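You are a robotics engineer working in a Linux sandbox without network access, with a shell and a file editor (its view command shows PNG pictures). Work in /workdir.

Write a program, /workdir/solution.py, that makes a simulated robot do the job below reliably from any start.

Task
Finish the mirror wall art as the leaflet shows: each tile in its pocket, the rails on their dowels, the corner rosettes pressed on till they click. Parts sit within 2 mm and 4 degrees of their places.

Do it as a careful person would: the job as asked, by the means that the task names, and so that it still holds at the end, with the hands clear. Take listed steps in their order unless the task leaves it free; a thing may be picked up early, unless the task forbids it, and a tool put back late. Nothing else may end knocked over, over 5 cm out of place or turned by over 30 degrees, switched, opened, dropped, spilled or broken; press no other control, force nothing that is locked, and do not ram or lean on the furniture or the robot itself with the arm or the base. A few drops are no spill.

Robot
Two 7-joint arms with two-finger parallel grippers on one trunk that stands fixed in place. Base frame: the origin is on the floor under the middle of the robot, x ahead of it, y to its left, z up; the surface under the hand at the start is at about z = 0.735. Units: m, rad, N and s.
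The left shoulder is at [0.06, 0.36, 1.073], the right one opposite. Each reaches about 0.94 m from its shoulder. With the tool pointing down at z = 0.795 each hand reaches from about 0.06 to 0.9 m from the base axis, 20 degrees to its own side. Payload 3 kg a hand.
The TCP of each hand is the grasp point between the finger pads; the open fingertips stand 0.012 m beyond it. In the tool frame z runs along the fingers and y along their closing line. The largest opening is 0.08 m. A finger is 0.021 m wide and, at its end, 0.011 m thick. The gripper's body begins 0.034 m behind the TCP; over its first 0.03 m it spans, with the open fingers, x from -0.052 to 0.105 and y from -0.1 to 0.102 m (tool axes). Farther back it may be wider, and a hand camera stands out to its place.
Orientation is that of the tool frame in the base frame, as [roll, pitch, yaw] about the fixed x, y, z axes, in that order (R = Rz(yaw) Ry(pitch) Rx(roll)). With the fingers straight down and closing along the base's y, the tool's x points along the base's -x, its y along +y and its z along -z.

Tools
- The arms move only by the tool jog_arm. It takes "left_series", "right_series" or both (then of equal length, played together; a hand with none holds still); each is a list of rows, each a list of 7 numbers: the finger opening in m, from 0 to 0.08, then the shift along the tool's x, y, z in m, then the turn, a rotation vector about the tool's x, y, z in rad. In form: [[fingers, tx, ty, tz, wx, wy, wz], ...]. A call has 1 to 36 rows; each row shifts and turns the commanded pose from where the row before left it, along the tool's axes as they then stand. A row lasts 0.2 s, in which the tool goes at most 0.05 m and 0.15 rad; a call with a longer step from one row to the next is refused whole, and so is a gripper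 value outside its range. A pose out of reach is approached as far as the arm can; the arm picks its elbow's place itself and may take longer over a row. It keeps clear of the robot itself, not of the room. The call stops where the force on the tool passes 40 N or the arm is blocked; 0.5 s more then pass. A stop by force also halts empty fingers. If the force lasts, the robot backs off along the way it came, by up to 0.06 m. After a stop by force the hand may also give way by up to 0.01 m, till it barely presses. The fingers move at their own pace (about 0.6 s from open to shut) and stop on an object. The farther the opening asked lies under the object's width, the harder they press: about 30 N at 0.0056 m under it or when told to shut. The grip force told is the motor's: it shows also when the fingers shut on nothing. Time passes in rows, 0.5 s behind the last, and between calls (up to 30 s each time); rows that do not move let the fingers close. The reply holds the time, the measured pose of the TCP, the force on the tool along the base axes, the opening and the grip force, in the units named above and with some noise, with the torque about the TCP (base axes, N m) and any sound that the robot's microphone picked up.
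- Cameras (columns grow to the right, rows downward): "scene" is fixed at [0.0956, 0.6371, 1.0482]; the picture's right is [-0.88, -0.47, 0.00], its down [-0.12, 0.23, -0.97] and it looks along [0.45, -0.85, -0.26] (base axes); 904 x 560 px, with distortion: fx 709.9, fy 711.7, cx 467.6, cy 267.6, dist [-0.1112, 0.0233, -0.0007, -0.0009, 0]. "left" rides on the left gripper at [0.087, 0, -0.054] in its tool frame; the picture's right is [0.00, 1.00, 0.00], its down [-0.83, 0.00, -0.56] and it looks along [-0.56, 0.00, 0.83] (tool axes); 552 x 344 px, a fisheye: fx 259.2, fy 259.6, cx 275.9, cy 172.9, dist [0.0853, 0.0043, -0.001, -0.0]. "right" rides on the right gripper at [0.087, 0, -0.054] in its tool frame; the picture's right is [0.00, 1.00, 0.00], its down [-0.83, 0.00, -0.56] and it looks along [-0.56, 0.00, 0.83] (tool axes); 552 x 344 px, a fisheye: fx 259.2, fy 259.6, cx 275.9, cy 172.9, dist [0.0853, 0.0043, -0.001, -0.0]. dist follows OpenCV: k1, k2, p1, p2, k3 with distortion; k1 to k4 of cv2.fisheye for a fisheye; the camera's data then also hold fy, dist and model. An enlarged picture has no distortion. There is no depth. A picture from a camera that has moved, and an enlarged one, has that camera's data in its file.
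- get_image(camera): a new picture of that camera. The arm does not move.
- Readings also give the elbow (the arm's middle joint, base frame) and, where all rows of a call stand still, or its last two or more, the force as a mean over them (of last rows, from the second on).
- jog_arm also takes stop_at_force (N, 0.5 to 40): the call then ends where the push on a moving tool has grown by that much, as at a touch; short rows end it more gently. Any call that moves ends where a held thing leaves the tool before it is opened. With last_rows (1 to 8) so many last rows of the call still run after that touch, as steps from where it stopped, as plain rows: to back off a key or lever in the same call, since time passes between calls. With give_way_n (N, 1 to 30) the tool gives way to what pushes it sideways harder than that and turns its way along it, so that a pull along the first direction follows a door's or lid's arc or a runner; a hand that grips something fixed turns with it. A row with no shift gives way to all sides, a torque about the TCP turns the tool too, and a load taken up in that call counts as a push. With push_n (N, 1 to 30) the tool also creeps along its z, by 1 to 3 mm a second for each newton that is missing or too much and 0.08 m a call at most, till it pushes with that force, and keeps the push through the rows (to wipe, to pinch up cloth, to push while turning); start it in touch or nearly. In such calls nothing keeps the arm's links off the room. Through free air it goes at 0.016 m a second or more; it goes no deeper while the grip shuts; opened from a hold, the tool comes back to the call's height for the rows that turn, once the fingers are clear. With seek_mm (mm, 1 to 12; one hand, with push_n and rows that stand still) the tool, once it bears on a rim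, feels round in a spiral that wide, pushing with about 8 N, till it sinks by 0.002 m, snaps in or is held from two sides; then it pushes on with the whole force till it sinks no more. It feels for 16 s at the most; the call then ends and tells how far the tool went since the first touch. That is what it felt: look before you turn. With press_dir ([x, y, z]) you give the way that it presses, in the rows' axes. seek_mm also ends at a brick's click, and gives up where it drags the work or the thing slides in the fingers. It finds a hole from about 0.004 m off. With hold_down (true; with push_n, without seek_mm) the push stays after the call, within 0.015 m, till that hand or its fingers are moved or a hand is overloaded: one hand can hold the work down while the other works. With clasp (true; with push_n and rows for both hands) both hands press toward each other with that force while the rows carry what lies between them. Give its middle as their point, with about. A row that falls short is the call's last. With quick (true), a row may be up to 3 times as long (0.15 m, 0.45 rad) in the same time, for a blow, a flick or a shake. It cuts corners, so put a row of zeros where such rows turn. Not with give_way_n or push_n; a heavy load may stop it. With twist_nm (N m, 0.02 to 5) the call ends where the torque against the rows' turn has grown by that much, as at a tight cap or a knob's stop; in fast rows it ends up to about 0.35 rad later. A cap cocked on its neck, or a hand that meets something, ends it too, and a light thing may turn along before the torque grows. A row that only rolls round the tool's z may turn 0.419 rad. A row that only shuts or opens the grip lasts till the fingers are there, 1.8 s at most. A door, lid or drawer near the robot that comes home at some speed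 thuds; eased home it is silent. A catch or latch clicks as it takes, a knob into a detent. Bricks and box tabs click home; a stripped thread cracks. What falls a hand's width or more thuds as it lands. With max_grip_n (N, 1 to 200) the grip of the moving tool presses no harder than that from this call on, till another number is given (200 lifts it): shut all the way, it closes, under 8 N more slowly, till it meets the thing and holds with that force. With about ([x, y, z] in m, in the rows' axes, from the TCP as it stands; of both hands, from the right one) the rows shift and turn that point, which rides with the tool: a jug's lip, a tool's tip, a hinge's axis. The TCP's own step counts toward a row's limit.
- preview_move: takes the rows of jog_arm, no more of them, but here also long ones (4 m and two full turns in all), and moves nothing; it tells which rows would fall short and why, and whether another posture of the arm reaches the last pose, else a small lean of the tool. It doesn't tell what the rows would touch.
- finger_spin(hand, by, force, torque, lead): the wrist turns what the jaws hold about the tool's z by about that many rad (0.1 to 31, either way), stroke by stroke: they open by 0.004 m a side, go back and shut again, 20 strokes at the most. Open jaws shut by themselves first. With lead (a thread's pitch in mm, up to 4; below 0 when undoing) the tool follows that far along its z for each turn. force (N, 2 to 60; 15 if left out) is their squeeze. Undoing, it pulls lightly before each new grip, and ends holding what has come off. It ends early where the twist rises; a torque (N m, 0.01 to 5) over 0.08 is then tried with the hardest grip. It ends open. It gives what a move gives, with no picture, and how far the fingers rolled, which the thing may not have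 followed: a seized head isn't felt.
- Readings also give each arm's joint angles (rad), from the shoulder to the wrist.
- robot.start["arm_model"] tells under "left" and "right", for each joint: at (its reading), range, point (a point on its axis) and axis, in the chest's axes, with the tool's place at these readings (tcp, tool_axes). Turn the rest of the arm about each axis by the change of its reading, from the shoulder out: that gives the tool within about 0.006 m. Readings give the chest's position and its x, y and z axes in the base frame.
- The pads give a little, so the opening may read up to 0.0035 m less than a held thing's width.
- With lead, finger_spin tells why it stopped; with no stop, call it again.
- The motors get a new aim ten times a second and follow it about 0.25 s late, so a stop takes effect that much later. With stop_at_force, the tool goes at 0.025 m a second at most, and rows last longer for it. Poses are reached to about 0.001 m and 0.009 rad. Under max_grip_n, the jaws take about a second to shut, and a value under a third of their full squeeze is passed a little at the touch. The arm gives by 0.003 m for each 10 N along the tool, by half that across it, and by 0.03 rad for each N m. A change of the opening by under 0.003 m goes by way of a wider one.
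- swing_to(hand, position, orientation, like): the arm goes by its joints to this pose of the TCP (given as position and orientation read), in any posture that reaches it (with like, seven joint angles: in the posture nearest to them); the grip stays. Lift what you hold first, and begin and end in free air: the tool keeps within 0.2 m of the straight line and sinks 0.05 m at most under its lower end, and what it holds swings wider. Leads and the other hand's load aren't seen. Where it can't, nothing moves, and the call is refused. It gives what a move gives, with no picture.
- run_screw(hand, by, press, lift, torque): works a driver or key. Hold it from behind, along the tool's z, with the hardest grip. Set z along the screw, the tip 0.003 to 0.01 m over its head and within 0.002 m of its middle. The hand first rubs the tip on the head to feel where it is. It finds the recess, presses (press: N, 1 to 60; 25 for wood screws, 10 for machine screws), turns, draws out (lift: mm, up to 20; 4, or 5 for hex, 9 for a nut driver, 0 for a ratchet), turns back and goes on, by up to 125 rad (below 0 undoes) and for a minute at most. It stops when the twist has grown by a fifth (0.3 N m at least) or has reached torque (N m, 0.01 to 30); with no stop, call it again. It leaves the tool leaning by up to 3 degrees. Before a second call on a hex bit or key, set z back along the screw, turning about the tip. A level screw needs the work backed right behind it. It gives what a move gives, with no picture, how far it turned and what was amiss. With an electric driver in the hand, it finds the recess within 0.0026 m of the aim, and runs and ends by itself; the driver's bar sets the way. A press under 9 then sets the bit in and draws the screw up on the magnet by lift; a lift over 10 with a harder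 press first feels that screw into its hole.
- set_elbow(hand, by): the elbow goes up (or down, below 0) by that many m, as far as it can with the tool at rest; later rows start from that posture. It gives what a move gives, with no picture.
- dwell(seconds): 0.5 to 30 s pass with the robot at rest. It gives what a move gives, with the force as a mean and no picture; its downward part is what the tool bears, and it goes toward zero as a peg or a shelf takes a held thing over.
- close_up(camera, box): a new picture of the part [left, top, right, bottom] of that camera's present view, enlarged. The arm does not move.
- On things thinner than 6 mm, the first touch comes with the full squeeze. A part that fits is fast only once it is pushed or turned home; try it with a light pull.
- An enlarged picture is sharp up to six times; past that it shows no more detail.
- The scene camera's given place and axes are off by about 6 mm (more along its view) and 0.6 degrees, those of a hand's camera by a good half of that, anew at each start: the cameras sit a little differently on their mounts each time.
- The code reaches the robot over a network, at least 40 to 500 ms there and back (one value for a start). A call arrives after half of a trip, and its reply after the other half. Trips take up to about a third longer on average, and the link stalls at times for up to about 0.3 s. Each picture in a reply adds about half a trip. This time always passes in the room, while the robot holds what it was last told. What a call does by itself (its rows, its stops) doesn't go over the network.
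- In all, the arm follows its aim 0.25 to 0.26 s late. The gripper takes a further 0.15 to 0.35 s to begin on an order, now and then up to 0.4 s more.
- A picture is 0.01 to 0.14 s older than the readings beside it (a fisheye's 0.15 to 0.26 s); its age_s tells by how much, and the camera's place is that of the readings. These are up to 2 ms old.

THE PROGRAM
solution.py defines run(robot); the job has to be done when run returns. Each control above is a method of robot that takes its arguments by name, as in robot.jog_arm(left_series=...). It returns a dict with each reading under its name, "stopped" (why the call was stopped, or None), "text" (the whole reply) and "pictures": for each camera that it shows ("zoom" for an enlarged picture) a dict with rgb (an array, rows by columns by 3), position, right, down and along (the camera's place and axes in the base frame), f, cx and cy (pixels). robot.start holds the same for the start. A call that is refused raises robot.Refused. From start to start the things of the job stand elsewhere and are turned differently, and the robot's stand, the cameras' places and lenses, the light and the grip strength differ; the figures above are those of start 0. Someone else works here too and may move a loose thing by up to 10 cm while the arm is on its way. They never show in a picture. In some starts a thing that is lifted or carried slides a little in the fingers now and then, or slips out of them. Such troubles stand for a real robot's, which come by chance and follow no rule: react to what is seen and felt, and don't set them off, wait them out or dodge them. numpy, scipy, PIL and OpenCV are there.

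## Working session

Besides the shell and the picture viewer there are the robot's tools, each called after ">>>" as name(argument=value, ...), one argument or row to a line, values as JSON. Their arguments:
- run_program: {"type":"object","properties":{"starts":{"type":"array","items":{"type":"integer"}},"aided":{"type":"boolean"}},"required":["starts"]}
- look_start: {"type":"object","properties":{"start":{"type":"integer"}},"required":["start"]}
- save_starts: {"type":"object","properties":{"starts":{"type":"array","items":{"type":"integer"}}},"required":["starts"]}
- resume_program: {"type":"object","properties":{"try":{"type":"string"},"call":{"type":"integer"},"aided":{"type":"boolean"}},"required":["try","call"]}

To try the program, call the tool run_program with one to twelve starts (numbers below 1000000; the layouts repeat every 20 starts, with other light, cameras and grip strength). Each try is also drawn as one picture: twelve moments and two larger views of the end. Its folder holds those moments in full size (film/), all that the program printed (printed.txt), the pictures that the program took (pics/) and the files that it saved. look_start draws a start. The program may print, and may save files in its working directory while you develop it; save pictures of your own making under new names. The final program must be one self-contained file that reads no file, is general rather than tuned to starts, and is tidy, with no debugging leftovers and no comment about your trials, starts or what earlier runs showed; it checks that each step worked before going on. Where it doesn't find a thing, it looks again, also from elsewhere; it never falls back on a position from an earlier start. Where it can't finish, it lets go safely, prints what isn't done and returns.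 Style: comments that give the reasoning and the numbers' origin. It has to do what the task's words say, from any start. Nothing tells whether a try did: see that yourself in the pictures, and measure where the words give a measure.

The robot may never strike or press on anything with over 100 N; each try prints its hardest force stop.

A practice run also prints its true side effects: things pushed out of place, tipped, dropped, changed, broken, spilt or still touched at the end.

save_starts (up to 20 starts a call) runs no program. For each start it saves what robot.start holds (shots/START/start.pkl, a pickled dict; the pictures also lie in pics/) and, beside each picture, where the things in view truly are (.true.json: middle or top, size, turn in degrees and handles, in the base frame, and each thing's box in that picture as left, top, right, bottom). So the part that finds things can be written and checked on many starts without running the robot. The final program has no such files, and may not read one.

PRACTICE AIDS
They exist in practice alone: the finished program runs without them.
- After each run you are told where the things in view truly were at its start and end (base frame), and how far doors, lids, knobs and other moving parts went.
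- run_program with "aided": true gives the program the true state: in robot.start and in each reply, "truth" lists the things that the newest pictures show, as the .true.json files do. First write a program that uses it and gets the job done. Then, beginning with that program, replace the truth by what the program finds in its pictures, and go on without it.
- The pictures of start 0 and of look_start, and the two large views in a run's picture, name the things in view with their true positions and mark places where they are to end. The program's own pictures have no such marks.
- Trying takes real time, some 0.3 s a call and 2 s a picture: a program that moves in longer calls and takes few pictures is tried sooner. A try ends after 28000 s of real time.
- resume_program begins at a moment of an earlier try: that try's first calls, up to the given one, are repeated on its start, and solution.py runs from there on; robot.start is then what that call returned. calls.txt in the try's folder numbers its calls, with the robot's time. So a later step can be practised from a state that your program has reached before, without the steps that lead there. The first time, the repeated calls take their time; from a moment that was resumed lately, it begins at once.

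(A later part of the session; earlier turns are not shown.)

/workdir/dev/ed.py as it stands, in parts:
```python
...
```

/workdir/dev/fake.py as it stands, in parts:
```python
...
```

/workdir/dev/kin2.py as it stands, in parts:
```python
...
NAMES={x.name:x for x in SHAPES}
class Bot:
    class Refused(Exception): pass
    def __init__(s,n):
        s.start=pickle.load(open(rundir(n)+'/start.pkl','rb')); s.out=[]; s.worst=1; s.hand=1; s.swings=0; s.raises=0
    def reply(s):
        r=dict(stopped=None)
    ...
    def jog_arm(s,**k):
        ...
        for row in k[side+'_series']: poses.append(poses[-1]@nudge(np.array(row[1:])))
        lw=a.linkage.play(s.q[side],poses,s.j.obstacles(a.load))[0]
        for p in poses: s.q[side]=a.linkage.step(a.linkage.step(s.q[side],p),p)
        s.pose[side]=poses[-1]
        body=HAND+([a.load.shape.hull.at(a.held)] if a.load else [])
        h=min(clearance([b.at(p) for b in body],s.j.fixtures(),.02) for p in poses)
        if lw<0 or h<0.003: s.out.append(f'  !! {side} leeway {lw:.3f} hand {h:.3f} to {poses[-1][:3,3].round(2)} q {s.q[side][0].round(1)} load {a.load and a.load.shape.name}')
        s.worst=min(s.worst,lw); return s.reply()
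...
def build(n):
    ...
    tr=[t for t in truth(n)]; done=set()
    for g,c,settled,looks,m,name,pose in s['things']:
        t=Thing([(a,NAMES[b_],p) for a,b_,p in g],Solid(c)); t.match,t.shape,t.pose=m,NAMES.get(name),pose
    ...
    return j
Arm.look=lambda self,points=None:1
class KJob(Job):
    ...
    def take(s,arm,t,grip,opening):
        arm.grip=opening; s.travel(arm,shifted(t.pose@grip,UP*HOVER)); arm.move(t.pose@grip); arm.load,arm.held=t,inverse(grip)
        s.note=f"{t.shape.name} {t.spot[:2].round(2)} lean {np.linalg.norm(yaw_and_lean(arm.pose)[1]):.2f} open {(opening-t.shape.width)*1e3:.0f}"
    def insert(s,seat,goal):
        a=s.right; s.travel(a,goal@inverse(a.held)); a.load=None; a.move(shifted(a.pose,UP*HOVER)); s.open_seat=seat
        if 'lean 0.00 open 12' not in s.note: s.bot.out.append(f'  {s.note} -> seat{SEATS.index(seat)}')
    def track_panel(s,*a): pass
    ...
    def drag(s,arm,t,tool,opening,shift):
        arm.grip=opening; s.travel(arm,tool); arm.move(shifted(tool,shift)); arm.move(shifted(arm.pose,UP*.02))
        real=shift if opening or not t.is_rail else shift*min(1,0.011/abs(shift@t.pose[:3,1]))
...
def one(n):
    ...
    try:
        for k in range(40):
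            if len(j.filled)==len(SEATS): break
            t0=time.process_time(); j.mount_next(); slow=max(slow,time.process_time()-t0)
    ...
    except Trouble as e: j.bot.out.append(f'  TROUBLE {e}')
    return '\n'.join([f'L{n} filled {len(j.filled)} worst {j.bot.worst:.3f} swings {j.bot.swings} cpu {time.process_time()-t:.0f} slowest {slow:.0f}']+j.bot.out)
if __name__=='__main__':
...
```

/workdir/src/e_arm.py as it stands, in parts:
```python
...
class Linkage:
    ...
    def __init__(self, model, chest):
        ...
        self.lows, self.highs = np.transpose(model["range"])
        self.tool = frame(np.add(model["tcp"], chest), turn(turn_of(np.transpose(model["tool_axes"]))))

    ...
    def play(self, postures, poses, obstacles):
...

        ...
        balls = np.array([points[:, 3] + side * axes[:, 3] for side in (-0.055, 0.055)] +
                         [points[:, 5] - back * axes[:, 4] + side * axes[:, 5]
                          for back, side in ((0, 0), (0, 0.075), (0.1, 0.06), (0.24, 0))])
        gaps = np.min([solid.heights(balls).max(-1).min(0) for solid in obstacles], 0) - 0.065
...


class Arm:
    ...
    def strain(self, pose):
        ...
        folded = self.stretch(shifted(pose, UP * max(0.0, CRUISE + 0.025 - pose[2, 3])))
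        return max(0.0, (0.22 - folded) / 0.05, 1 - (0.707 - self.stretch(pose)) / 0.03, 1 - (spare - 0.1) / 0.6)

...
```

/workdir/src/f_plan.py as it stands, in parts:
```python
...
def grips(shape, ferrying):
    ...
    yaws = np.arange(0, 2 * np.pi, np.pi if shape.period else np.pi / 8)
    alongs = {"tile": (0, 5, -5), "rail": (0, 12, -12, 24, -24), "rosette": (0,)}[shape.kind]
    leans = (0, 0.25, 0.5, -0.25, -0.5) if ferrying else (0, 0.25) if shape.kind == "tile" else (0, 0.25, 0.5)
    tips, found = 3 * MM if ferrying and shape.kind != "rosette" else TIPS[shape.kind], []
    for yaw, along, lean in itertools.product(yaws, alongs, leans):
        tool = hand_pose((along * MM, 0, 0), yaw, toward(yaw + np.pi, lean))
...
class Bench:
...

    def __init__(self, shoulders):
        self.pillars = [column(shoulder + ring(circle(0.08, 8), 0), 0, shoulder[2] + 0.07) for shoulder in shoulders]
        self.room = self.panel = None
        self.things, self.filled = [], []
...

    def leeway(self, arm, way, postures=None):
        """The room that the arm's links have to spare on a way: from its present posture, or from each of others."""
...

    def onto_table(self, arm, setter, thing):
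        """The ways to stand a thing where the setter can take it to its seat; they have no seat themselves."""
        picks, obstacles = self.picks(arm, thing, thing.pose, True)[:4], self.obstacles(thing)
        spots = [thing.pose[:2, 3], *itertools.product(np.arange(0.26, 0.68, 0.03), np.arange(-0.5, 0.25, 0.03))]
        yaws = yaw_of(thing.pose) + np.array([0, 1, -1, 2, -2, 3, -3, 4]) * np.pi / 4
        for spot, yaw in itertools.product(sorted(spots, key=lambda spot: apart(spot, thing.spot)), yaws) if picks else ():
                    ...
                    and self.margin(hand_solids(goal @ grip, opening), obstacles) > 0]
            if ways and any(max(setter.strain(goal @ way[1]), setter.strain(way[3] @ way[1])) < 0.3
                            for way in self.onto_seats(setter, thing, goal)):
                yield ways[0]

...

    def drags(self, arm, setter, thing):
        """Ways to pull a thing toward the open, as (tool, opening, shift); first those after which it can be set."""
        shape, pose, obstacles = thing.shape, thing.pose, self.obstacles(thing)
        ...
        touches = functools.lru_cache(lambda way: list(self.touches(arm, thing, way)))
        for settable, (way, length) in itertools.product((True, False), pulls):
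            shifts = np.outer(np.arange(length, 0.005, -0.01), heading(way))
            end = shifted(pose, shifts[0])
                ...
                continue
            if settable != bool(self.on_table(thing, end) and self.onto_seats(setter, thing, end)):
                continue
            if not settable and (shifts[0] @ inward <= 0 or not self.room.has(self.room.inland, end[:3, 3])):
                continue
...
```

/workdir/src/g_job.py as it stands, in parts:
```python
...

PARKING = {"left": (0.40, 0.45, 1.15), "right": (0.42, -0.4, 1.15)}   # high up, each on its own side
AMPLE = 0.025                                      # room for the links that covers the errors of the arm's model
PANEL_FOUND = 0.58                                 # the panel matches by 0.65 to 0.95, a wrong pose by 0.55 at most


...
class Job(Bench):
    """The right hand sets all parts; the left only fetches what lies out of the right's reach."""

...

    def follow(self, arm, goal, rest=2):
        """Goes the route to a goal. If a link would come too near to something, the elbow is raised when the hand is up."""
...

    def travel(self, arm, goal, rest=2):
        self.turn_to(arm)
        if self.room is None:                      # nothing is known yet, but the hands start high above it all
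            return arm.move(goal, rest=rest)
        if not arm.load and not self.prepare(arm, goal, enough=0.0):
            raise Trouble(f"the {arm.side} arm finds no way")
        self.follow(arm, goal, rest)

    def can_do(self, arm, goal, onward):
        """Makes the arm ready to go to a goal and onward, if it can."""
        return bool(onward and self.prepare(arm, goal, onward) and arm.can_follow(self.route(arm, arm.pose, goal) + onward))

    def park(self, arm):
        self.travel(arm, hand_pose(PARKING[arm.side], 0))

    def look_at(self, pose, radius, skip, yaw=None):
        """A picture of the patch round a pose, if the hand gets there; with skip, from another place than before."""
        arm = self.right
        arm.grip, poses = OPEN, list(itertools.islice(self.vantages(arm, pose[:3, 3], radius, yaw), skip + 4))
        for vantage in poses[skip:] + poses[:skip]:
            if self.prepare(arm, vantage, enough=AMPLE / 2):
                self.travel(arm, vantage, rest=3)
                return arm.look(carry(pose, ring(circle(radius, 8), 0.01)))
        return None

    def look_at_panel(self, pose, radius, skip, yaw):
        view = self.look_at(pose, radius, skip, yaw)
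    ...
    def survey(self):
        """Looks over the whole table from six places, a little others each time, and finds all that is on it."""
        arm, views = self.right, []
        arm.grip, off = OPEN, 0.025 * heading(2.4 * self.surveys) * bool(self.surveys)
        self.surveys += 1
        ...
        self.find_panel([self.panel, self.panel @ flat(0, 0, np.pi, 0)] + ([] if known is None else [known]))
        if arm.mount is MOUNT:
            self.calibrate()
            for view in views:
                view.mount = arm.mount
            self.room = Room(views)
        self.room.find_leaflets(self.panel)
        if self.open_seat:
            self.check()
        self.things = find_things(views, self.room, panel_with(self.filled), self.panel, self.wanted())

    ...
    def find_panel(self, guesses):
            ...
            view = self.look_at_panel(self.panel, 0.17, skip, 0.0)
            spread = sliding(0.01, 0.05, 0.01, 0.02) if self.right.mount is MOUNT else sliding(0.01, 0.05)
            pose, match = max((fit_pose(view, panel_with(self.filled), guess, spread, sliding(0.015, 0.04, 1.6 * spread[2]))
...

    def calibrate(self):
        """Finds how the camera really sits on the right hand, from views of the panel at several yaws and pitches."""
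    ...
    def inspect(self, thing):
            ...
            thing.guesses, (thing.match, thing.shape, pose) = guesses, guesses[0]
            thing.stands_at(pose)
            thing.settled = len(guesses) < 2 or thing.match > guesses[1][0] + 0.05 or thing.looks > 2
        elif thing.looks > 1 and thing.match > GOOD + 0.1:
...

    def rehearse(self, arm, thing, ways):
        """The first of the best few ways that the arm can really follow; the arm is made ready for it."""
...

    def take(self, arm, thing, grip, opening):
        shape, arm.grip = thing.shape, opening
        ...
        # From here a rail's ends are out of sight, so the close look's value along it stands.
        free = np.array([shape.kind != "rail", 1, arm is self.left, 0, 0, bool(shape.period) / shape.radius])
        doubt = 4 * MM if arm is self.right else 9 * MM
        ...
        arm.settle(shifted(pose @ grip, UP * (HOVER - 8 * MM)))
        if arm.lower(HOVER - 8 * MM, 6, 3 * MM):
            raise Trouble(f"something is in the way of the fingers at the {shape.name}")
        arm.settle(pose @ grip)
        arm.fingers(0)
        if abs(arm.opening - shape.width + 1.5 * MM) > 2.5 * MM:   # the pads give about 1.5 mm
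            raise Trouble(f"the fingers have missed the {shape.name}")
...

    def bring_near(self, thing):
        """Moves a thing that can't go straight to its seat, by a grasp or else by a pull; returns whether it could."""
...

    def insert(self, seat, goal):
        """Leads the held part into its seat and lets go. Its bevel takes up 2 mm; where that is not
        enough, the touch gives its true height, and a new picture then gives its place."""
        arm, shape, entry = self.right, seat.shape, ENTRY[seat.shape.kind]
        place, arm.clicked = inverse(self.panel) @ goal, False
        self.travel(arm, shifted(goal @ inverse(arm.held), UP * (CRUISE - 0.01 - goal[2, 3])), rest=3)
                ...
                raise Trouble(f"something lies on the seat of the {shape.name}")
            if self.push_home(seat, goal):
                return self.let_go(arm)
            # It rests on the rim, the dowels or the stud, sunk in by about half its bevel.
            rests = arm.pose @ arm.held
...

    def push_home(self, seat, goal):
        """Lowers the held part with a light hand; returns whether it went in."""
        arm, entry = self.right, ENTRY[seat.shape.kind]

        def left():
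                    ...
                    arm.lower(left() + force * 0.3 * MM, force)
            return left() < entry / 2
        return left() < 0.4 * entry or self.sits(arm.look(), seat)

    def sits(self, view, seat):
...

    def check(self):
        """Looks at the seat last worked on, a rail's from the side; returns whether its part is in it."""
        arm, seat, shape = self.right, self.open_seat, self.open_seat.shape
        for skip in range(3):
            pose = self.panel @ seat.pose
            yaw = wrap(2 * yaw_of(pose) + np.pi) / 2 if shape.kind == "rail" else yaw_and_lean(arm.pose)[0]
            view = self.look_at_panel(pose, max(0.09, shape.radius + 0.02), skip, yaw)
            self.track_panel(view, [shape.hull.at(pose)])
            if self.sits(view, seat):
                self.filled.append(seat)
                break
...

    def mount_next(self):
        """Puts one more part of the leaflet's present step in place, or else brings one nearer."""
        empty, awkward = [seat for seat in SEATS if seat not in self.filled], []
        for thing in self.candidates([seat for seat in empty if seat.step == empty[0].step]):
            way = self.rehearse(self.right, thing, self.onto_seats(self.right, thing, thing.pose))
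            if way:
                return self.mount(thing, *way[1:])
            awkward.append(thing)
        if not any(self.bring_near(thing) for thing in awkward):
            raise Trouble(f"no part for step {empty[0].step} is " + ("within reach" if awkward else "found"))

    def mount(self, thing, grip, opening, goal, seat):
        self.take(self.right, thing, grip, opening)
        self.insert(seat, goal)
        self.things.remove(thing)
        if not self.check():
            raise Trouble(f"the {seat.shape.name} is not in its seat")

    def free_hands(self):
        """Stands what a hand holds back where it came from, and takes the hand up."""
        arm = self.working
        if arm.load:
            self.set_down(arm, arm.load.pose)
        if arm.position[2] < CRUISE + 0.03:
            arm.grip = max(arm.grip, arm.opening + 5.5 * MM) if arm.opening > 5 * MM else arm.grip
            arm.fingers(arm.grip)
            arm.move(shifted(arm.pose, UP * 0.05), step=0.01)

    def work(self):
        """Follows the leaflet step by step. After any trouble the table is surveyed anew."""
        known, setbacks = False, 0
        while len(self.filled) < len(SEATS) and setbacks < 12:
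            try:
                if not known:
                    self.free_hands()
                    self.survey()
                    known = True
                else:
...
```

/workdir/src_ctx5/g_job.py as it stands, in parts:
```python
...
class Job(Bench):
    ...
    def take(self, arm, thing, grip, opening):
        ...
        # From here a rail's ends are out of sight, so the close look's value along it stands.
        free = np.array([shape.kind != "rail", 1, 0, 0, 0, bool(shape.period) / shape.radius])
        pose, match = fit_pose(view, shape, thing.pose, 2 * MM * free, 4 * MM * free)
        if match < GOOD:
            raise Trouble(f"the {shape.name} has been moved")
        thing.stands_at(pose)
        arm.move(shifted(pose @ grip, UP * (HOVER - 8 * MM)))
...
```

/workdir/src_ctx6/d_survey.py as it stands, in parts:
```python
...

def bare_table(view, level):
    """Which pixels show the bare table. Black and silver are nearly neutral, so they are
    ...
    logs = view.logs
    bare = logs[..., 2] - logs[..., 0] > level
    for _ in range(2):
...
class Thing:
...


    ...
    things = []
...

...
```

View /workdir/dev/o.png

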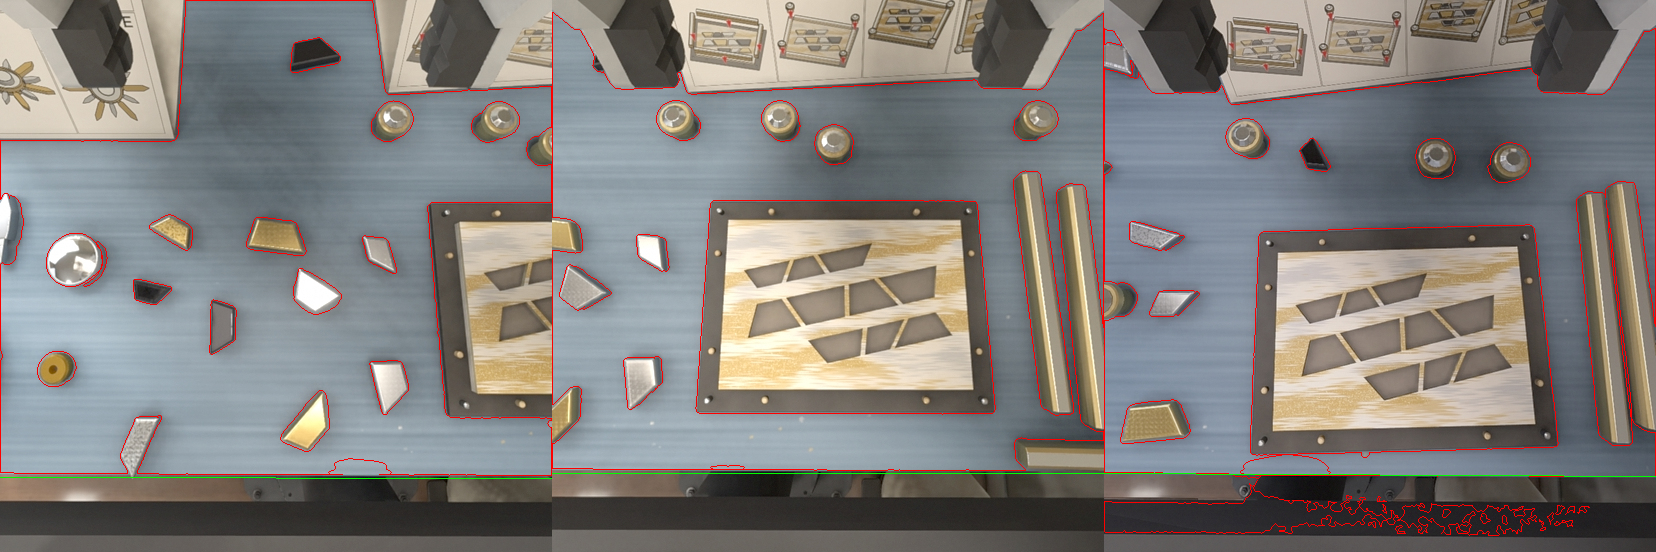

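```bash
cd /workdir/dev; cat > _e.py <<'E'
from ed import *
rep('d_survey.py','def bare_table(view, level):','def bare_table(view, level, within=True):','    bare = logs[..., 2] - logs[..., 0] > level\n','    bare = within & (logs[..., 2] - logs[..., 0] > level)\n',
'free & ~bare_table(view, room.level))','free & ~bare_table(view, room.level, free))')
E
python3 _e.py; cat > an36.py <<'E'
from st2 import *
ims=[]
for n,k in ((14,2),(14,3),(14,4),(14,5)):
    v,z=ld(rundir(n)+f'/v{k}.pkl'); s=state(n)
    im=v.rgb[:,:,::-1].astype(np.uint8).copy(); b=bare_table(v,s['room']['level'])
    im=(255*(im/255.)**.7).astype(np.uint8)
    cs,_=cv2.findContours(b.astype(np.uint8),cv2.RETR_LIST,cv2.CHAIN_APPROX_NONE); cv2.drawContours(im,[c for c in cs if len(c)>20],-1,(0,0,255),1)
    c=np.rint(v.project(np.array([.446,.141,TABLE]))).astype(int); im=np.pad(im,((200,200),(200,200),(0,0)))[c[1]+130:c[1]+270,c[0]+130:c[0]+270]
    ims.append(cv2.resize(im[::-1,::-1],None,fx=2,fy=2))
cv2.imwrite('o.png',np.hstack(ims))
for g,c,st,l,m,name,p in state(14)['things']:
    if apart(c.mean(0),(.446,.141))<.05: print(name,round(m,2),st,l,c.mean(0).round(3),[(round(a,2),b) for a,b,_ in g[:2]])
E
python3 an36.py
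```

```text
gold tile 60 x 30 0.77 True 1 [0.446 0.141 0.742] [(np.float32(0.77), 'gold tile 60 x 30'), (np.float32(0.52), 'gold tile 58 x 24')]
black tile 40 x 20 0.02 False 0 [0.446 0.107 0.755] [(np.float64(0.02), 'black tile 40 x 20'), (np.float64(0.01), 'silver tile 45 x 24')]
silver tile 53 x 30 0.08 False 0 [0.425 0.146 0.755] [(np.float64(0.08), 'silver tile 53 x 30'), (np.float64(0.06), 'black tile 40 x 20')]
gold tile 47 x 20 -0.07 False 0 [0.47  0.136 0.755] [(np.float64(-0.07), 'gold tile 47 x 20'), (np.float64(-0.1), 'silver tile 50 x 30')]
```

View /workdir/dev/o.png

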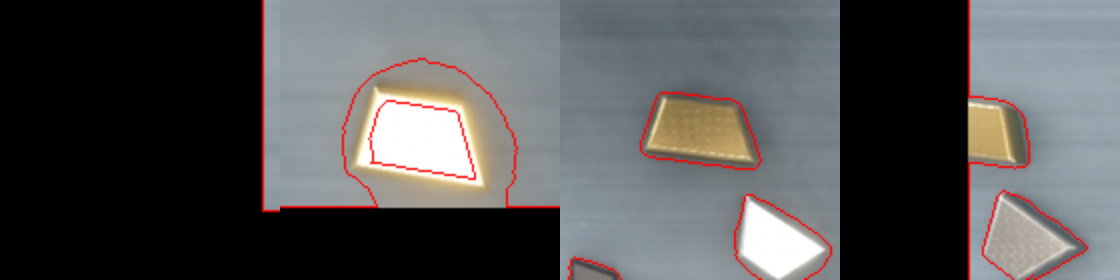

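```bash
cd /workdir/dev; cat > _e.py <<'E'
from ed import *
rep('d_survey.py','    bare = within & (logs[..., 2] - logs[..., 0] > level)\n','    bare = within & (logs[..., 2] - logs[..., 0] > level) & (view.rgb.min(2) < 240)       # glare has no colour\n',
'''            patches.append((slant + (patch & cut).any(), view, patch))
    things = []
    for _, view, patch in sorted(patches, key=lambda item: item[0]):
''','''            patches.append((slant + (patch & cut).any(), view, patch, ~room.has(room.bare, spots)))
    things = []
    for _, view, patch, covered in sorted(patches, key=lambda item: item[0]):
        pixel = ((view.camera[2, 3] - TABLE) / view.f / MM) ** 2           # its area on the table, in square mm
''',
'''            if largest.sum() * ((view.camera[2, 3] - TABLE) / view.f) ** 2 < 250 * MM ** 2:   # under half the least tile
                break
            things.append(explain(view, largest, shapes))
''','''            if largest.sum() * pixel < 250:        # under half the least tile
                break
            thing = explain(view, largest, shapes)
            if thing.match > GOOD or (largest & covered).sum() * pixel > 100:
                things.append(thing)
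            else:                                  # the halo of a glare: other views show the bare table there
                patch = patch & ~largest
''')
E
python3 _e.py; cat > resurvey.py <<'E'
from st2 import *
from fake import truth
def one(n):
    s=state(n); views=[ld(rundir(n)+f'/v{k}.pkl')[0] for k in range(1,7)]
    for v in views: v.mount=s['right']['mount']
    room=Room(views); room.find_leaflets(s['panel']); things=find_things(views,room,PANEL,s['panel'],SHAPES)
    old=[t for t in s['things'] if t[2] and t[5]]; out=[]; ghosts=[]; used=set()
    for t in things:
        k=min(range(len(old)),key=lambda k:apart(old[k][1].mean(0),t.spot))
        if apart(old[k][1].mean(0),t.spot)<.012 and k not in used: out.append(old[k]); used.add(k)
        else:
            out.append(([(m,x.name,p) for m,x,p in t.guesses],t.solid.corners,False,0,t.match,t.shape and t.shape.name,t.pose))
            if t.spot[1]<.2: ghosts.append((t.spot[:2].round(2).tolist(),round(float(t.match),2)))
    pickle.dump(out,open(f'things{n}.pkl','wb'))
    miss=[x['name'] for x in truth(n) if 'panel' not in x['name'] and min(apart(x['centre'],t.spot) for t in things)>.015]
    return n,len(things),'missed',miss,[old[k][5] for k in range(len(old)) if k not in used],'others',ghosts,round(room.front-s['room']['front'],3),round(room.end-s['room']['end'],3),len(room.leaflets)-len(s['leaflets'])
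if __name__=='__main__':
    from multiprocessing import Pool
    for r in Pool(2).imap(one,[int(a) for a in sys.argv[1:]] or range(20)): print(*r,flush=True)
E
export OMP_NUM_THREADS=1 OPENBLAS_NUM_THREADS=1; python3 resurvey.py
```

```text
0 23 missed [] [] others [] 0.0 0.0 0
1 25 missed [] [] others [] 0.0 0.0 0
2 24 missed [] [] others [] 0.0 0.0 0
3 24 missed [] [] others [] 0.0 0.0 0
4 24 missed [] [] others [] 0.0 0.0 0
5 24 missed [] [] others [] 0.0 0.0 0
6 22 missed [] [] others [([0.33, 0.1], 0.49)] 0.0 0.0 0
7 23 missed [] [] others [] 0.0 0.0 0
8 27 missed [] [] others [([1.11, 0.02], 0.33), ([1.13, -0.61], -0.08)] 0.0 0.0 0
9 25 missed [] [] others [([0.8, -0.33], 0.37)] 0.0 0.0 0
10 28 missed [] [] others [([1.13, 0.02], 0.38)] 0.0 0.0 0
11 22 missed [] [] others [] 0.0 0.0 0
12 21 missed [] [] others [] 0.0 0.0 0
13 22 missed [] [] others [([0.73, -0.39], 0.54)] 0.0 0.0 0
14 21 missed [] [] others [([0.23, -0.43], 0.85), ([0.57, 0.01], 0.74), ([0.67, 0.1], 0.87)] 0.0 0.0 0
15 24 missed [] [] others [] 0.0 0.0 1
16 25 missed [] [] others [([0.5, 0.1], 0.44)] 0.0 0.0 0
17 23 missed [] [] others [([0.39, 0.09], 0.47)] 0.0 0.0 0
18 23 missed [] [] others [] 0.0 0.0 0
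19 25 missed [] [] others [([1.1, -0.6], -0.12)] 0.0 0.0 0
```

```bash
cd /workdir/dev; grep -v "fit \|state\| room" $(python3 -c "from st2 import *;print(rundir(14))")/log.txt | tail -6 | cut -c1-200; python3 - <<'E'
s=open('kin2.py').read()
s=s.replace("for g,c,settled,looks,m,name,pose in s['things']:","for g,c,settled,looks,m,name,pose in pickle.load(open(f'things{n}.pkl','rb')):")
s=s.replace("""        lw=a.linkage.play(s.q[side],poses,s.j.obstacles(a.load))[0]
        for p in poses: s.q[side]=a.linkage.step(a.linkage.step(s.q[side],p),p)
""","""        gap,miss,low,who,qs=parts(a,s.q[side],poses,s.j.obstacles(a.load)); s.q[side]=qs[-1:]; lw=gap
""")
s=s.replace("""        if lw<0 or h<0.003: s.out.append(f'  !! {side} leeway {lw:.3f} hand {h:.3f} to""","""        if gap<0 or low>.002 or miss>.012 or h<0.003: s.out.append(f'  !! {side} gap {gap:.3f}@{who} miss {miss:.3f} low {low:.3f} hand {h:.3f} from {poses[0][:3,3].round(2)} to""")
s=s.replace("class Bot:","""def parts(a,q,poses,obst):
    K=a.linkage; qs=[]
    for p in poses: q=K.step(K.step(q,p),p); qs.append(q[0])
    qs=np.array(qs); tools,points,axes=K.place(qs)
    balls=np.array([points[:,3]+side*axes[:,3] for side in (-0.055,0.055)]+[points[:,5]-back*axes[:,4]+side*axes[:,5] for back,side in ((0,0),(0,0.075),(0.1,0.06),(0.24,0))])
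    G=np.array([o.heights(balls).max(-1) for o in obst])-0.065
    m=np.linalg.norm(K.errors(tools,np.array(poses))*np.repeat([1,.2],3),axis=1)
    return G.min(),m.max(),(m*(np.array(poses)[:,2,3]<CRUISE+.01)).max(),tuple(int(i) for i in np.unravel_index(G.argmin(),G.shape)[:2]),qs
class Bot:""")
open('kin2.py','w').write(s)
E
cat >> an35.py <<'E'
for tool,op,sh in itertools.islice(j.drags(j.left,j.right,t),1):
    a=j.left; st=a.stage(tool); poses=a.along([st,*j.route(a,st,tool)])
    for q in a.postures(st)[::3]: r=parts(a,q[None],poses,j.obstacles()); print(np.round(r[:3],3),r[3],r[4][-1].round(2))
E
export OMP_NUM_THREADS=1 OPENBLAS_NUM_THREADS=1; python3 an35.py 8 | tail -7; python3 kin2.py 14 12 4 11 13 6 | cut -c1-190 | grep -v "lean 0.00 open 6\|lean 0.25 open"
```

```text
120s c45  inspect v21 <gold tile 58 x 24 0.79 [0.257, 0.107]> True [256.9, 107.1, 735.0, 136.3] [[0.55, 'silver tile 45 x 24']]
124s c47  inspect v22 <silver tile 45 x 24 0.81 [0.428, 0.03]> True [428.4, 30.4, 735.0, -168.4] [[0.47, 'black tile 55 x 24']]
129s c49  inspect v23 <gold tile 47 x 20 0.82 [0.452, 0.252]> True [452.5, 251.8, 735.0, 59.6] [[0.51, 'black tile 40 x 20']]
132s c51  inspect v24 <black tile 40 x 20 0.73 [0.386, 0.276]> True [385.9, 275.6, 734.8, 77.7] [[0.48, 'gold tile 47 x 20']]
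137s c53  inspect v25 <silver tile 50 x 30 0.79 [0.298, 0.026]> True [298.0, 25.8, 734.8, -168.4] [[0.55, 'black tile 61 x 30']]
137s c53 TROUBLE there is no place to look from
[-0.074  0.     0.   ] (34, 5) [ 0.16  1.42  0.37  0.87 -0.82  0.24  0.43]
[-0.064  0.     0.   ] (22, 5) [ 0.1   1.45  0.5   0.85 -1.01  0.29  0.49]
[-0.068  0.     0.   ] (22, 5) [ 0.08  1.47  0.57  0.84 -1.1   0.31  0.52]
[-0.078  0.002  0.   ] (34, 5) [-2.56 -1.4   2.85  0.89  0.7   0.21 -0.4 ]
[-0.092  0.     0.   ] (34, 5) [ 0.35  1.36  0.07  0.94 -0.17  0.15  0.1 ]
[-0.062  0.     0.   ] (22, 5) [-2.38 -1.52  2.42  0.82  1.29  0.37 -0.57]
[-0.089  0.014  0.   ] (34, 5) [ 0.49  1.36 -0.13  0.93  0.35  0.16 -0.22]
L14 filled 13 worst 0.007 swings 16 cpu 18 slowest 3
  !! right gap 0.095@(6, 1) miss 0.029 low 0.000 hand 0.020 from [0.45 0.15 0.86] to [ 0.48 -0.25  1.01] q [-0.7 -0.5  0.9  2.5  0.4  1.  -0.3] load None
  raise elbow
  DRAG right black tile 61 x 30 [0.674 0.097] wall 687 press lean 0.45 shift [-69. -29.]
  raise elbow
  !! right gap 0.055@(6, 5) miss 0.020 low 0.000 hand 0.020 from [ 0.35 -0.26  0.8 ] to [ 0.48 -0.25  1.01] q [ 2.5  0.4 -2.3  2.5  0.4  0.9  0.9] load None
  !! right gap 0.059@(6, 4) miss 0.006 low 0.006 hand 0.020 from [0.35 0.2  0.75] to [ 0.33 -0.17  0.77] q [ 0.1  0.3  0.3  2.8 -1.   0.1 -0.5] load black tile 55 x 24
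  !! right gap 0.019@(0, 2) miss 0.010 low 0.003 hand 0.014 from [ 0.48 -0.25  1.01] to [ 0.36 -0.53  0.76] q [-2.7 -0.6  2.2  2.8 -0.7 -0.3  1.7] load None
  DRAG right short rail [ 0.359 -0.517] wall 74 hook lean 0.30 shift [-19.  98.]
  !! right gap 0.007@(6, 3) miss 0.019 low 0.000 hand 0.020 from [ 0.34 -0.44  0.78] to [ 0.48 -0.25  1.01] q [-0.1 -0.3  0.4  2.5  0.1  0.9  1.1] load None
  TROUBLE no part for step 5 is within reach
L12 filled 18 worst -0.030 swings 20 cpu 20 slowest 2
  !! right gap 0.061@(6, 5) miss 0.003 low 0.003 hand 0.012 from [0.47 0.23 0.75] to [ 0.36 -0.25  0.77] q [ 0.9  0.3 -0.3  2.8  1.   0.1  0.9] load black tile 61 x 30
  raise elbow
  !! right gap 0.059@(6, 5) miss 0.014 low 0.014 hand 0.020 from [0.37 0.06 0.75] to [ 0.31 -0.22  0.77] q [-1.8 -0.3  2.6  2.9  1.4  0.1 -2.3] load silver tile 45 x 24
  !! right gap 0.046@(6, 5) miss 0.003 low 0.003 hand 0.020 from [ 0.31 -0.22  0.77] to [ 0.31 -0.22  0.8 ] q [-1.6 -0.1  2.3  3.   0.8  0.1 -1.8] load None
  raise elbow
  !! right gap 0.020@(5, 3) miss 0.006 low 0.006 hand 0.020 from [0.25 0.21 0.75] to [ 0.32 -0.26  0.77] q [-1.7 -0.3  2.4  2.9  1.5  0.2 -2.5] load gold tile 58 x 24
  !! right gap 0.048@(6, 5) miss 0.003 low 0.003 hand 0.020 from [ 0.32 -0.26  0.77] to [ 0.32 -0.26  0.8 ] q [-1.5 -0.1  2.2  3.   0.9  0.1 -2.1] load None
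  raise elbow
  !! right gap -0.030@(0, 0) miss 0.018 low 0.000 hand 0.020 from [ 0.3  -0.18  0.81] to [ 0.48 -0.25  1.01] q [-1.8  0.6  2.1  2.5 -0.6  1.  -0.7] load None
  raise elbow
  !! right gap 0.034@(0, 0) miss 0.013 low 0.004 hand 0.010 from [ 0.31 -0.47  0.76] to [ 0.35 -0.32  0.77] q [ 1.1  0.3 -0.8  2.8  0.7  0.5 -0.4] load short rail
  DRAG right short rail [ 0.45  -0.521] wall 69 hook lean 0.30 shift [  2. 100.]
  raise elbow
  rosette [ 0.53 -0.22] lean 0.50 open 12 -> seat15
L4 filled 6 worst 0.017 swings 7 cpu 9 slowest 1
  !! right gap 0.055@(6, 5) miss 0.021 low 0.000 hand 0.020 from [ 0.36 -0.27  0.8 ] to [ 0.48 -0.25  1.01] q [-0.8 -0.5  1.   2.5  0.5  1.  -1.9] load None
  !! right gap 0.059@(6, 4) miss 0.008 low 0.008 hand 0.020 from [ 0.28 -0.01  0.75] to [ 0.35 -0.22  0.77] q [ 0.1  0.3  0.2  2.8 -0.9  0.1 -0.7] load gold tile 60 x 30
  !! right gap 0.097@(6, 1) miss 0.019 low 0.000 hand 0.020 from [0.29 0.07 0.86] to [ 0.48 -0.25  1.01] q [-0.7 -0.4  0.9  2.5  0.4  1.  -0.3] load None
  !! right gap 0.057@(6, 5) miss 0.003 low 0.003 hand 0.020 from [0.29 0.06 0.75] to [ 0.33 -0.17  0.77] q [ 1.1  0.3 -0.3  2.8  1.   0.1 -1.9] load silver tile 53 x 30
  !! right gap 0.054@(6, 4) miss 0.012 low 0.000 hand 0.020 from [ 0.37 -0.31  0.8 ] to [ 0.48 -0.25  1.01] q [-0.8 -0.5  1.   2.5  0.5  1.  -2.1] load None
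  !! right gap 0.017@(6, 4) miss 0.099 low 0.000 hand 0.020 from [ 0.39 -0.2   0.8 ] to [ 0.39 -0.2   0.9 ] q [ 2.8  0.3 -2.2  2.8 -0.1  0.6 -1.2] load None
  TROUBLE no part for step 3 is within reach
L11 filled 18 worst -0.025 swings 13 cpu 21 slowest 7
  !! right gap -0.017@(0, 0) miss 0.016 low 0.000 hand 0.020 from [ 0.38 -0.26  0.8 ] to [ 0.48 -0.25  1.01] q [-1.8  0.5  2.1  2.5 -0.5  1.  -1.1] load None
  raise elbow
  !! right gap 0.057@(6, 5) miss 0.005 low 0.005 hand 0.018 from [0.64 0.09 0.75] to [ 0.34 -0.27  0.77] q [-1.9 -0.3  2.6  2.8  1.4  0.2 -2.5] load gold tile 58 x 24
  !! right gap 0.058@(6, 5) miss 0.002 low 0.002 hand 0.020 from [ 0.34 -0.27  0.77] to [ 0.34 -0.27  0.8 ] q [-1.7 -0.1  2.3  3.   0.8  0.1 -2.1] load None
  raise elbow
  !! right gap -0.025@(0, 0) miss 0.026 low 0.000 hand 0.020 from [ 0.34 -0.27  0.81] to [ 0.48 -0.25  1.01] q [-1.8  0.5  2.1  2.5 -0.5  1.  -1.1] load None
  raise elbow
  FERRY right short rail [ 0.31 -0.48] lean 0.00 open 12 -> [ 0.35 -0.47]
  DRAG right short rail [ 0.314 -0.561] wall 29 hook lean 0.95 shift [  5. 100.]
  raise elbow
  rosette [ 0.29 -0.  ] lean 0.50 open 12 -> seat15
L13 filled 18 worst 0.004 swings 18 cpu 18 slowest 2
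  raise elbow
  raise elbow
  raise elbow
  !! right gap 0.004@(0, 0) miss 0.023 low 0.000 hand 0.020 from [ 0.31 -0.21  0.81] to [ 0.48 -0.25  1.01] q [-2.   0.5  2.2  2.5 -0.4  1.  -0.9] load None
  !! right gap 0.052@(6, 5) miss 0.012 low 0.012 hand 0.020 from [ 0.48 -0.25  1.01] to [ 0.33 -0.51  0.76] q [-2.9 -0.4  2.9  2.9  1.  -0.2  0.6] load None
  !! right gap 0.043@(6, 2) miss 0.012 low 0.012 hand 0.020 from [ 0.33 -0.51  0.76] to [ 0.33 -0.41  0.76] q [-2.4 -0.4  2.7  3.   0.9 -0.2  1. ] load None
  DRAG right short rail [ 0.331 -0.489] wall 102 hook lean 0.30 shift [ -5. 100.]
  DRAG right short rail [ 0.38  -0.554] wall 36 hook lean 0.95 shift [-30.  95.]
  !! right gap 0.048@(6, 5) miss 0.005 low 0.005 hand 0.020 from [ 0.5  -0.01  0.77] to [ 0.25 -0.31  0.78] q [-1.6 -0.2  2.   3.   0.6  0.7 -0.3] load rosette
  !! right gap 0.058@(6, 5) miss 0.038 low 0.000 hand 0.020 from [ 0.25 -0.31  0.78] to [ 0.25 -0.31  0.81] q [-1.  -0.2  1.3  3.   0.5  0.8 -0.2] load None
  rosette [ 0.5  -0.01] lean 0.50 open 12 -> seat15
L6 filled 18 worst -0.009 swings 22 cpu 26 slowest 3
  !! right gap 0.055@(6, 5) miss 0.006 low 0.006 hand 0.020 from [0.44 0.02 0.75] to [ 0.34 -0.2   0.77] q [-2.  -0.3  2.7  2.8  1.1  0.1 -2.1] load silver tile 50 x 30
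  raise elbow
  !! right gap 0.070@(6, 4) miss 0.002 low 0.002 hand 0.020 from [0.32 0.11 0.75] to [ 0.34 -0.15  0.77] q [ 0.1  0.3  0.4  2.8 -0.9  0.1 -0.4] load gold tile 60 x 30
  !! right gap 0.097@(6, 5) miss 0.045 low 0.000 hand 0.020 from [ 0.34 -0.16  0.9 ] to [0.47 0.14 0.86] q [-1.6 -1.   2.2  1.5  0.7  1.4 -0.4] load None
  raise elbow
  DRAG right silver tile 53 x 30 [ 0.555 -0.   ] wall 590 press lean 0.20 shift [-53. -53.]
  !! right gap 0.069@(6, 5) miss 0.014 low 0.000 hand 0.020 from [ 0.33 -0.1   0.8 ] to [ 0.33 -0.11  0.9 ] q [-1.2  0.3  2.   2.7 -0.6  0.9 -0.4] load None
  !! right gap 0.076@(6, 5) miss 0.035 low 0.000 hand 0.020 from [ 0.38 -0.18  0.8 ] to [ 0.38 -0.18  0.9 ] q [-0.6 -0.5  1.3  2.7  0.3  0.7 -1.4] load None
  !! right gap 0.065@(6, 5) miss 0.004 low 0.004 hand 0.020 from [0.37 0.02 0.75] to [ 0.3  -0.22  0.77] q [-1.5 -0.3  2.4  2.9  1.5  0.2 -2.3] load silver tile 45 x 24
  !! right gap 0.055@(6, 5) miss 0.003 low 0.003 hand 0.020 from [ 0.3  -0.22  0.77] to [ 0.3  -0.22  0.8 ] q [-1.3 -0.1  2.2  3.   0.9  0.1 -1.9] load None
  DRAG right short rail [ 0.392 -0.482] wall 108 hook lean 0.30 shift [ -3. 100.]
  DRAG right short rail [ 0.377 -0.535] wall 55 hook lean 0.50 shift [-16.  99.]
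  !! right gap -0.009@(0, 0) miss 0.001 low 0.000 hand 0.020 from [0.57 0.1  0.86] to [ 0.48 -0.25  1.01] q [-1.9  0.5  2.2  2.5 -0.5  1.   1. ] load None
  rosette [0.59 0.1 ] lean 0.50 open 12 -> seat15
```

```bash
cd /workdir; sed -n '/^def calibrate/,/^def search/p' src/c_vision.py; sed -n '/def calibrate/,/def track_panel/p' src_ctx5/g_job.py; python3 - <<'E'
import pickle,glob,numpy as np
s=pickle.load(open('/workdir/runs/030_start0/start.pkl','rb'))
for k in ('left','right'): print(k,np.round(s['arm_model'][k]['axis'],2).tolist(),np.round(s['arm_model'][k]['range'],2).tolist())
E
```

```text
def calibrate(sightings, panel):
    """The camera's true mount and the panel's pose, from the panel's poses as single views have them.

    Also returns the error that is left, in pixels.
    """
    marks = PANEL.edges[::12, 0]

    def unpack(numbers):
        return MOUNT @ nudge(numbers[:6]), panel @ flat(*numbers[6:], z=0)

    def errors(numbers):
        true_mount, true_panel = unpack(numbers)
        wrong = [numbers / np.repeat([4 * MM, 0.01, 1.0], 3)]      # how far off each may be
        for view, pose in sightings:
            seen = view.project(carry(pose, marks))
            predicted = view.pixels(carry(inverse(view.tool @ true_mount) @ true_panel, marks))
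            wrong.append((predicted - seen)[view.inside(seen)].ravel())
        return np.concatenate(wrong)

    result = least_squares(errors, np.zeros(9), x_scale=MM)
    return *unpack(result.x), float(np.sqrt(np.mean(result.fun[9:] ** 2)))


def search(view, shapes, spot, radius, yaw=0.0, swing=np.pi):
    def calibrate(self, arm, angles, doubt):
        """Finds how the camera really sits on the hand, from views of the panel at several yaws and pitches."""
        sightings, model, arm.grip = [], panel_with(self.filled), OPEN
        for yaw, pitch, distance in angles:
            self.travel(arm, camera_pose(self.panel[:3, 3] + UP * 0.02, distance, yaw, pitch), rest=4)
            view = arm.look(around(self.panel, 0.135, 0.1, 0.02))
            pose, match = fit_pose(view, model, self.panel, sliding(0.01, 0.05, 0.01, 0.02), sliding(0.015, 0.03, 0.016))
            if match > PANEL_FOUND:
                sightings.append((view, pose))
        mount, panel, error = calibrate(sightings, self.panel, doubt)
        if len(sightings) < len(angles) - 1 or error > 0.6:        # good views agree within 0.2 pixels
            raise Trouble(f"the {arm.side} camera's views of the panel do not agree")
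        arm.mount, self.panel = mount, panel

    def track_panel(self, view, covers=()):
left [[0.0, 0.0, -1.0], [-0.17, 0.99, 0.0], [0.35, 0.06, -0.94], [0.58, 0.77, 0.26], [-0.76, 0.39, 0.52], [0.46, 0.89, 0.0], [-0.0, 0.0, 1.0]] [[-2.86, 2.86], [-1.73, 1.73], [-2.86, 2.86], [0.1, 3.04], [-2.86, 2.86], [-0.58, 3.12], [-3.65, 2.08]]
right [[0.0, 0.0, 1.0], [0.13, 0.99, 0.0], [-0.53, 0.07, 0.84], [0.09, 1.0, -0.02], [0.79, -0.09, -0.61], [0.11, 0.99, 0.0], [-0.0, 0.0, -1.0]] [[-2.86, 2.86], [-1.73, 1.73], [-2.86, 2.86], [0.1, 3.04], [-2.86, 2.86], [-0.58, 3.12], [-3.65, 2.08]]
```

```bash
cd /workdir/dev; cat > _e.py <<'E'
from ed import *
rep('c_vision.py','def calibrate(sightings, panel):','def calibrate(sightings, panel, known):',
'''    Also returns the error that is left, in pixels.
''','''    A known panel stays where it is. Also returns the error that is left, in pixels.
''','panel @ flat(*numbers[6:], z=0)','panel @ flat(*numbers[6:] * (not known), z=0)')
rep('e_arm.py','''                         [points[:, 5] - back * axes[:, 4] + side * axes[:, 5]
''','''                         [points[:, 5] - back * self.forward * axes[:, 4] + side * axes[:, 5]
''','''        self.tool = frame(np.add(model["tcp"], chest)''','''        self.forward = np.sign((self.points[5] - self.points[3]) @ self.axes[4])       # the forearm's axis, toward the hand
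        self.tool = frame(np.add(model["tcp"], chest)''',
'return max(0.0, (0.22 - folded) / 0.05,','return max(0.0, (0.25 - folded) / 0.08,')
rep('f_plan.py','''    def __init__(self, shoulders):
        self.pillars = [column(shoulder + ring(circle(0.08, 8), 0), 0, shoulder[2] + 0.07) for shoulder in shoulders]
''','''    def __init__(self, arms):
        self.arms = arms
        self.pillars = [column(arm.shoulder + ring(circle(0.08, 8), 0), 0, arm.shoulder[2] + 0.07) for arm in arms]
''',
'''    alongs = {"tile": (0, 5, -5), "rail": (0, 12, -12, 24, -24), "rosette": (0,)}[shape.kind]
''','''    alongs = {"tile": (5,), "rail": (12, 24, 45, 65) if ferrying else (12, 24), "rosette": ()}[shape.kind]
''','itertools.product(yaws, alongs, leans):','itertools.product(yaws, [0, *alongs, *-np.array(alongs)], leans):',
'''    def leeway(self, arm, way, postures=None):''','''    def retreat(self, arm, pose):
        """The way from a pose back to the stage, where the arm can change its posture."""
        return self.route(arm, pose, arm.stage(pose))

    def leeway(self, arm, way, postures=None):''',
'''    def onto_table(self, arm, setter, thing):
        """The ways to stand a thing where the setter can take it to its seat; they have no seat themselves."""
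''','''    def handy(self, thing, pose):
        """Whether from there one of the arms takes the thing to a seat with ease."""
        return self.on_table(thing, pose) and any(max(arm.strain(pose @ grip), arm.strain(goal @ grip)) < 0.3 for arm in self.arms
                                                  for _, grip, _, goal, _ in self.onto_seats(arm, thing, pose))

    def onto_table(self, arm, thing):
        """The ways to stand a thing at a handy place, the nearest first; they have no seat themselves."""
''','''        spots = [thing.pose[:2, 3], *itertools.product(np.arange(0.26, 0.68, 0.03), np.arange(-0.5, 0.25, 0.03))]
''','''        spots = [thing.pose[:2, 3], *itertools.product(np.arange(0.26, 0.68, 0.04), np.arange(-0.5, 0.25, 0.04))]
''','''            if ways and any(max(setter.strain(goal @ way[1]), setter.strain(way[3] @ way[1])) < 0.3
                            for way in self.onto_seats(setter, thing, goal)):
''','''            if ways and self.handy(thing, goal):
''','def drags(self, arm, setter, thing):','def drags(self, arm, thing):','first those after which it can be set."""','first those to a handy place."""',
'''        for settable, (way, length) in itertools.product((True, False), pulls):
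''','''        for handy, (way, length) in itertools.product((True, False), pulls):
''','''            if settable != bool(self.on_table(thing, end) and self.onto_seats(setter, thing, end)):
                continue
            if not settable and''','''            if not touches(way) or handy != self.handy(thing, end):
                continue
            if not handy and''')
cut('g_job.py','PARKING = ','PANEL_FOUND =','''AMPLE = 0.025                                      # room for the links that covers the errors of the arm's model
ROOMY = 0.016                                      # more room than a twisted or a folded arm counts as having
''')
cut('g_job.py','    """The right hand sets all parts','    def follow(','''    """Each part is set by the hand that does it more easily; the other is parked meanwhile."""

    def __init__(self, robot):
        super().__init__([Arm(robot, "right"), Arm(robot, "left")])
        self.working, self.surveys = self.arms[1], 0
        self.open_seat = None                      # a seat that has been worked on but not yet been checked

    # ---- getting about

    def in_turn(self):
        return sorted(self.arms, key=lambda arm: arm is not self.working)

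    def turn_to(self, arm):
        if arm is not self.working:
            self.park(self.working)
            self.working = arm

    def park(self, arm):
        """On its own side, and higher than the other arm's wrist comes."""
        self.travel(arm, hand_pose((0.42, -0.4 * arm.mirror, 1.3), 0))

    def prepare(self, arm, goal, onward=(), need=0.0):
        """Gets the empty arm into a posture that leads to a goal and onward with the leeway needed, if there is one.

        The arm lets its elbow drift as it moves, and the wall may be only 0.23 m beside the shoulder.
        """
        way, stage, posture = self.route(arm, arm.pose, goal), arm.stage(goal), None
        leeway = self.leeway(arm, [*way, *onward]) if way else -1.0
        way = leeway < (AMPLE if onward else need) and self.route(arm, stage, goal)
        if way:
            postures = arm.postures(stage)
            leeways = self.leeway(arm, [stage, *way, *onward], postures).clip(None, 2 * AMPLE)
            if leeways.max() > (leeway + 3 * MM if leeway > need else need):
                leeway, posture = leeways.max(), postures[leeways.argmax()]
        if leeway > need:
            self.turn_to(arm)
        if posture is not None:
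            self.follow(arm, arm.stage(arm.pose))
            arm.swing(stage, posture)
        return leeway > need

''')
cut('g_job.py','    def travel(','    def look_at_panel(','''    def travel(self, arm, goal, rest=2):
        self.turn_to(arm)
        if self.room is None:                      # nothing is known yet, but the hands start high above it all
            return arm.move(goal, rest=rest)
        if not arm.load and not self.prepare(arm, goal):
            raise Trouble(f"the {arm.side} arm finds no way")
        self.follow(arm, goal, rest)

    def can_do(self, arm, goal, onward, need):
        """Makes the arm ready to go to a goal and onward, if it can do that and also get away again."""
        back = onward is not None and self.retreat(arm, [goal, *onward][-1])
        return bool(back and self.prepare(arm, goal, onward + back, need) and
                    arm.can_follow(self.route(arm, arm.pose, goal) + onward))

    def look_at(self, pose, radius, skip, yaw=None):
        """A picture of the patch round a pose, if a hand gets there; with skip, from another place than before."""
        for need, arm in itertools.product((ROOMY, 0.0), self.in_turn()):
            poses = list(itertools.islice(self.vantages(arm, pose[:3, 3], radius, yaw), skip + 4))
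            for vantage in poses[skip:] + poses[:skip]:
                if self.can_do(arm, vantage, [], need):
                    arm.grip = OPEN
                    self.travel(arm, vantage, rest=3)
                    return arm.look(carry(pose, ring(circle(radius, 8), 0.01)))
        return None

''')
rep('g_job.py','        arm, views = self.right, []\n','        arm, views = self.arms[0], []\n',
'''        if arm.mount is MOUNT:
            self.calibrate()
            for view in views:
                view.mount = arm.mount
            self.room = Room(views)
        self.room.find_leaflets(self.panel)
''','''        if arm.mount is MOUNT:
            self.calibrate(arm)
            for view in views:
                view.mount = arm.mount
            self.room = Room(views)
        self.room.find_leaflets(self.panel)
        if self.arms[1].mount is MOUNT:
            self.calibrate(self.arms[1])
''','if self.right.mount is MOUNT else','if view.mount is MOUNT else')
cut('g_job.py','    def calibrate(self):','    def track_panel(','''    def calibrate(self, arm):
        """Finds how the camera really sits on a hand, from four views of the panel at several yaws and pitches.

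        The first arm's views also fix the panel's pose; the second then needs less variety.
        """
        target, sightings, known = self.panel[:3, 3] + UP * 0.02, [], arm is not self.arms[0]
        for by, pitch, distance in ((1.2, 0.1, 0.26), (-0.3, 0.1, 0.22), (0, 0.55, 0.3), (-1.5, 0.45, 0.26),
                                    (-0.7, 0.0, 0.3), (0.6, 0.0, 0.3), (0, 0.25, 0.26), (0, -0.15, 0.28)):
            vantage = camera_pose(target, distance, arm.bearing(target) + by * arm.mirror, pitch)
            if len(sightings) < 4 and arm.strain(vantage) < 0.5 and self.can_do(arm, vantage, [], 0.0):
                self.travel(arm, vantage, rest=4)
                view = arm.look(around(self.panel, 0.135, 0.1, 0.02))
                pose, match = fit_pose(view, PANEL, self.panel, sliding(0.01, 0.05, 0.01, 0.02), sliding(0.015, 0.03, 0.016))
                sightings += [(view, pose)] * (match > PANEL_FOUND)
        mount, panel, error = calibrate(sightings, self.panel, known)
        if len(sightings) < 3 - known or error > 0.8:              # good views agree within 0.2 pixels
            raise Trouble(f"the {arm.side} camera's views of the panel do not agree")
        arm.mount, self.panel = mount, panel

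''')
cut('g_job.py','    def rehearse(','    def take(','''    def rehearse(self, thing, ways, need):
        """The first of the best few ways that its arm can really follow; that arm is made ready for it."""
        for arm, (_, grip, opening, goal, seat) in itertools.islice(ways, 16):
            pick = thing.pose @ grip
            if self.can_do(arm, pick, self.route(arm, pick, goal @ grip, thing, inverse(grip)), need):
                return arm, grip, opening, goal, seat
        return None

''')
cut('g_job.py','        free = np.array([shape.kind != "rail", 1, arm is self.left','        thing.stands_at(pose)\n        arm.move(shifted(pose @ grip, UP * (HOVER - 8','''        free = np.array([shape.kind != "rail", 1, 0, 0, 0, bool(shape.period) / shape.radius])
        pose, match = fit_pose(view, shape, thing.pose, 2 * MM * free, 4 * MM * free)
        if match < GOOD:
            raise Trouble(f"the {shape.name} has been moved")
''')
rep('g_job.py','''        if arm.lower(HOVER - 8 * MM, 6, 3 * MM):
            raise Trouble(f"something is in the way of the fingers at the {shape.name}")
        arm.settle(pose @ grip)
        arm.fingers(0)
''','''        self.grasp(arm, thing, pose, grip)

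    def grasp(self, arm, thing, pose, grip):
        """From right above it, takes hold of a thing that stands at a pose."""
        shape = thing.shape
        if arm.lower(arm.position[2] - (pose @ grip)[2, 3], 6, 3 * MM):
            raise Trouble(f"something is in the way of the fingers at the {shape.name}")
        arm.settle(pose @ grip)
        arm.fingers(0)
''')
cut('g_job.py','    def bring_near(','    def insert(','''    def bring_near(self, thing, need):
        """Moves a thing that can't go straight to its seat, by a grasp or else by a pull; returns whether it could."""
        for arm in self.in_turn():
            way = self.rehearse(thing, zip(itertools.repeat(arm), self.onto_table(arm, thing)), need)
            if way:
                self.take(arm, thing, *way[1:3])
                self.set_down(arm, way[3])
                return True
        for arm in self.in_turn():
            for tool, opening, shift in itertools.islice(self.drags(arm, thing), 30):
                if self.can_do(arm, tool, [shifted(tool, shift)], need):
                    self.drag(arm, thing, tool, opening, shift)
                    return True
        return False

''')
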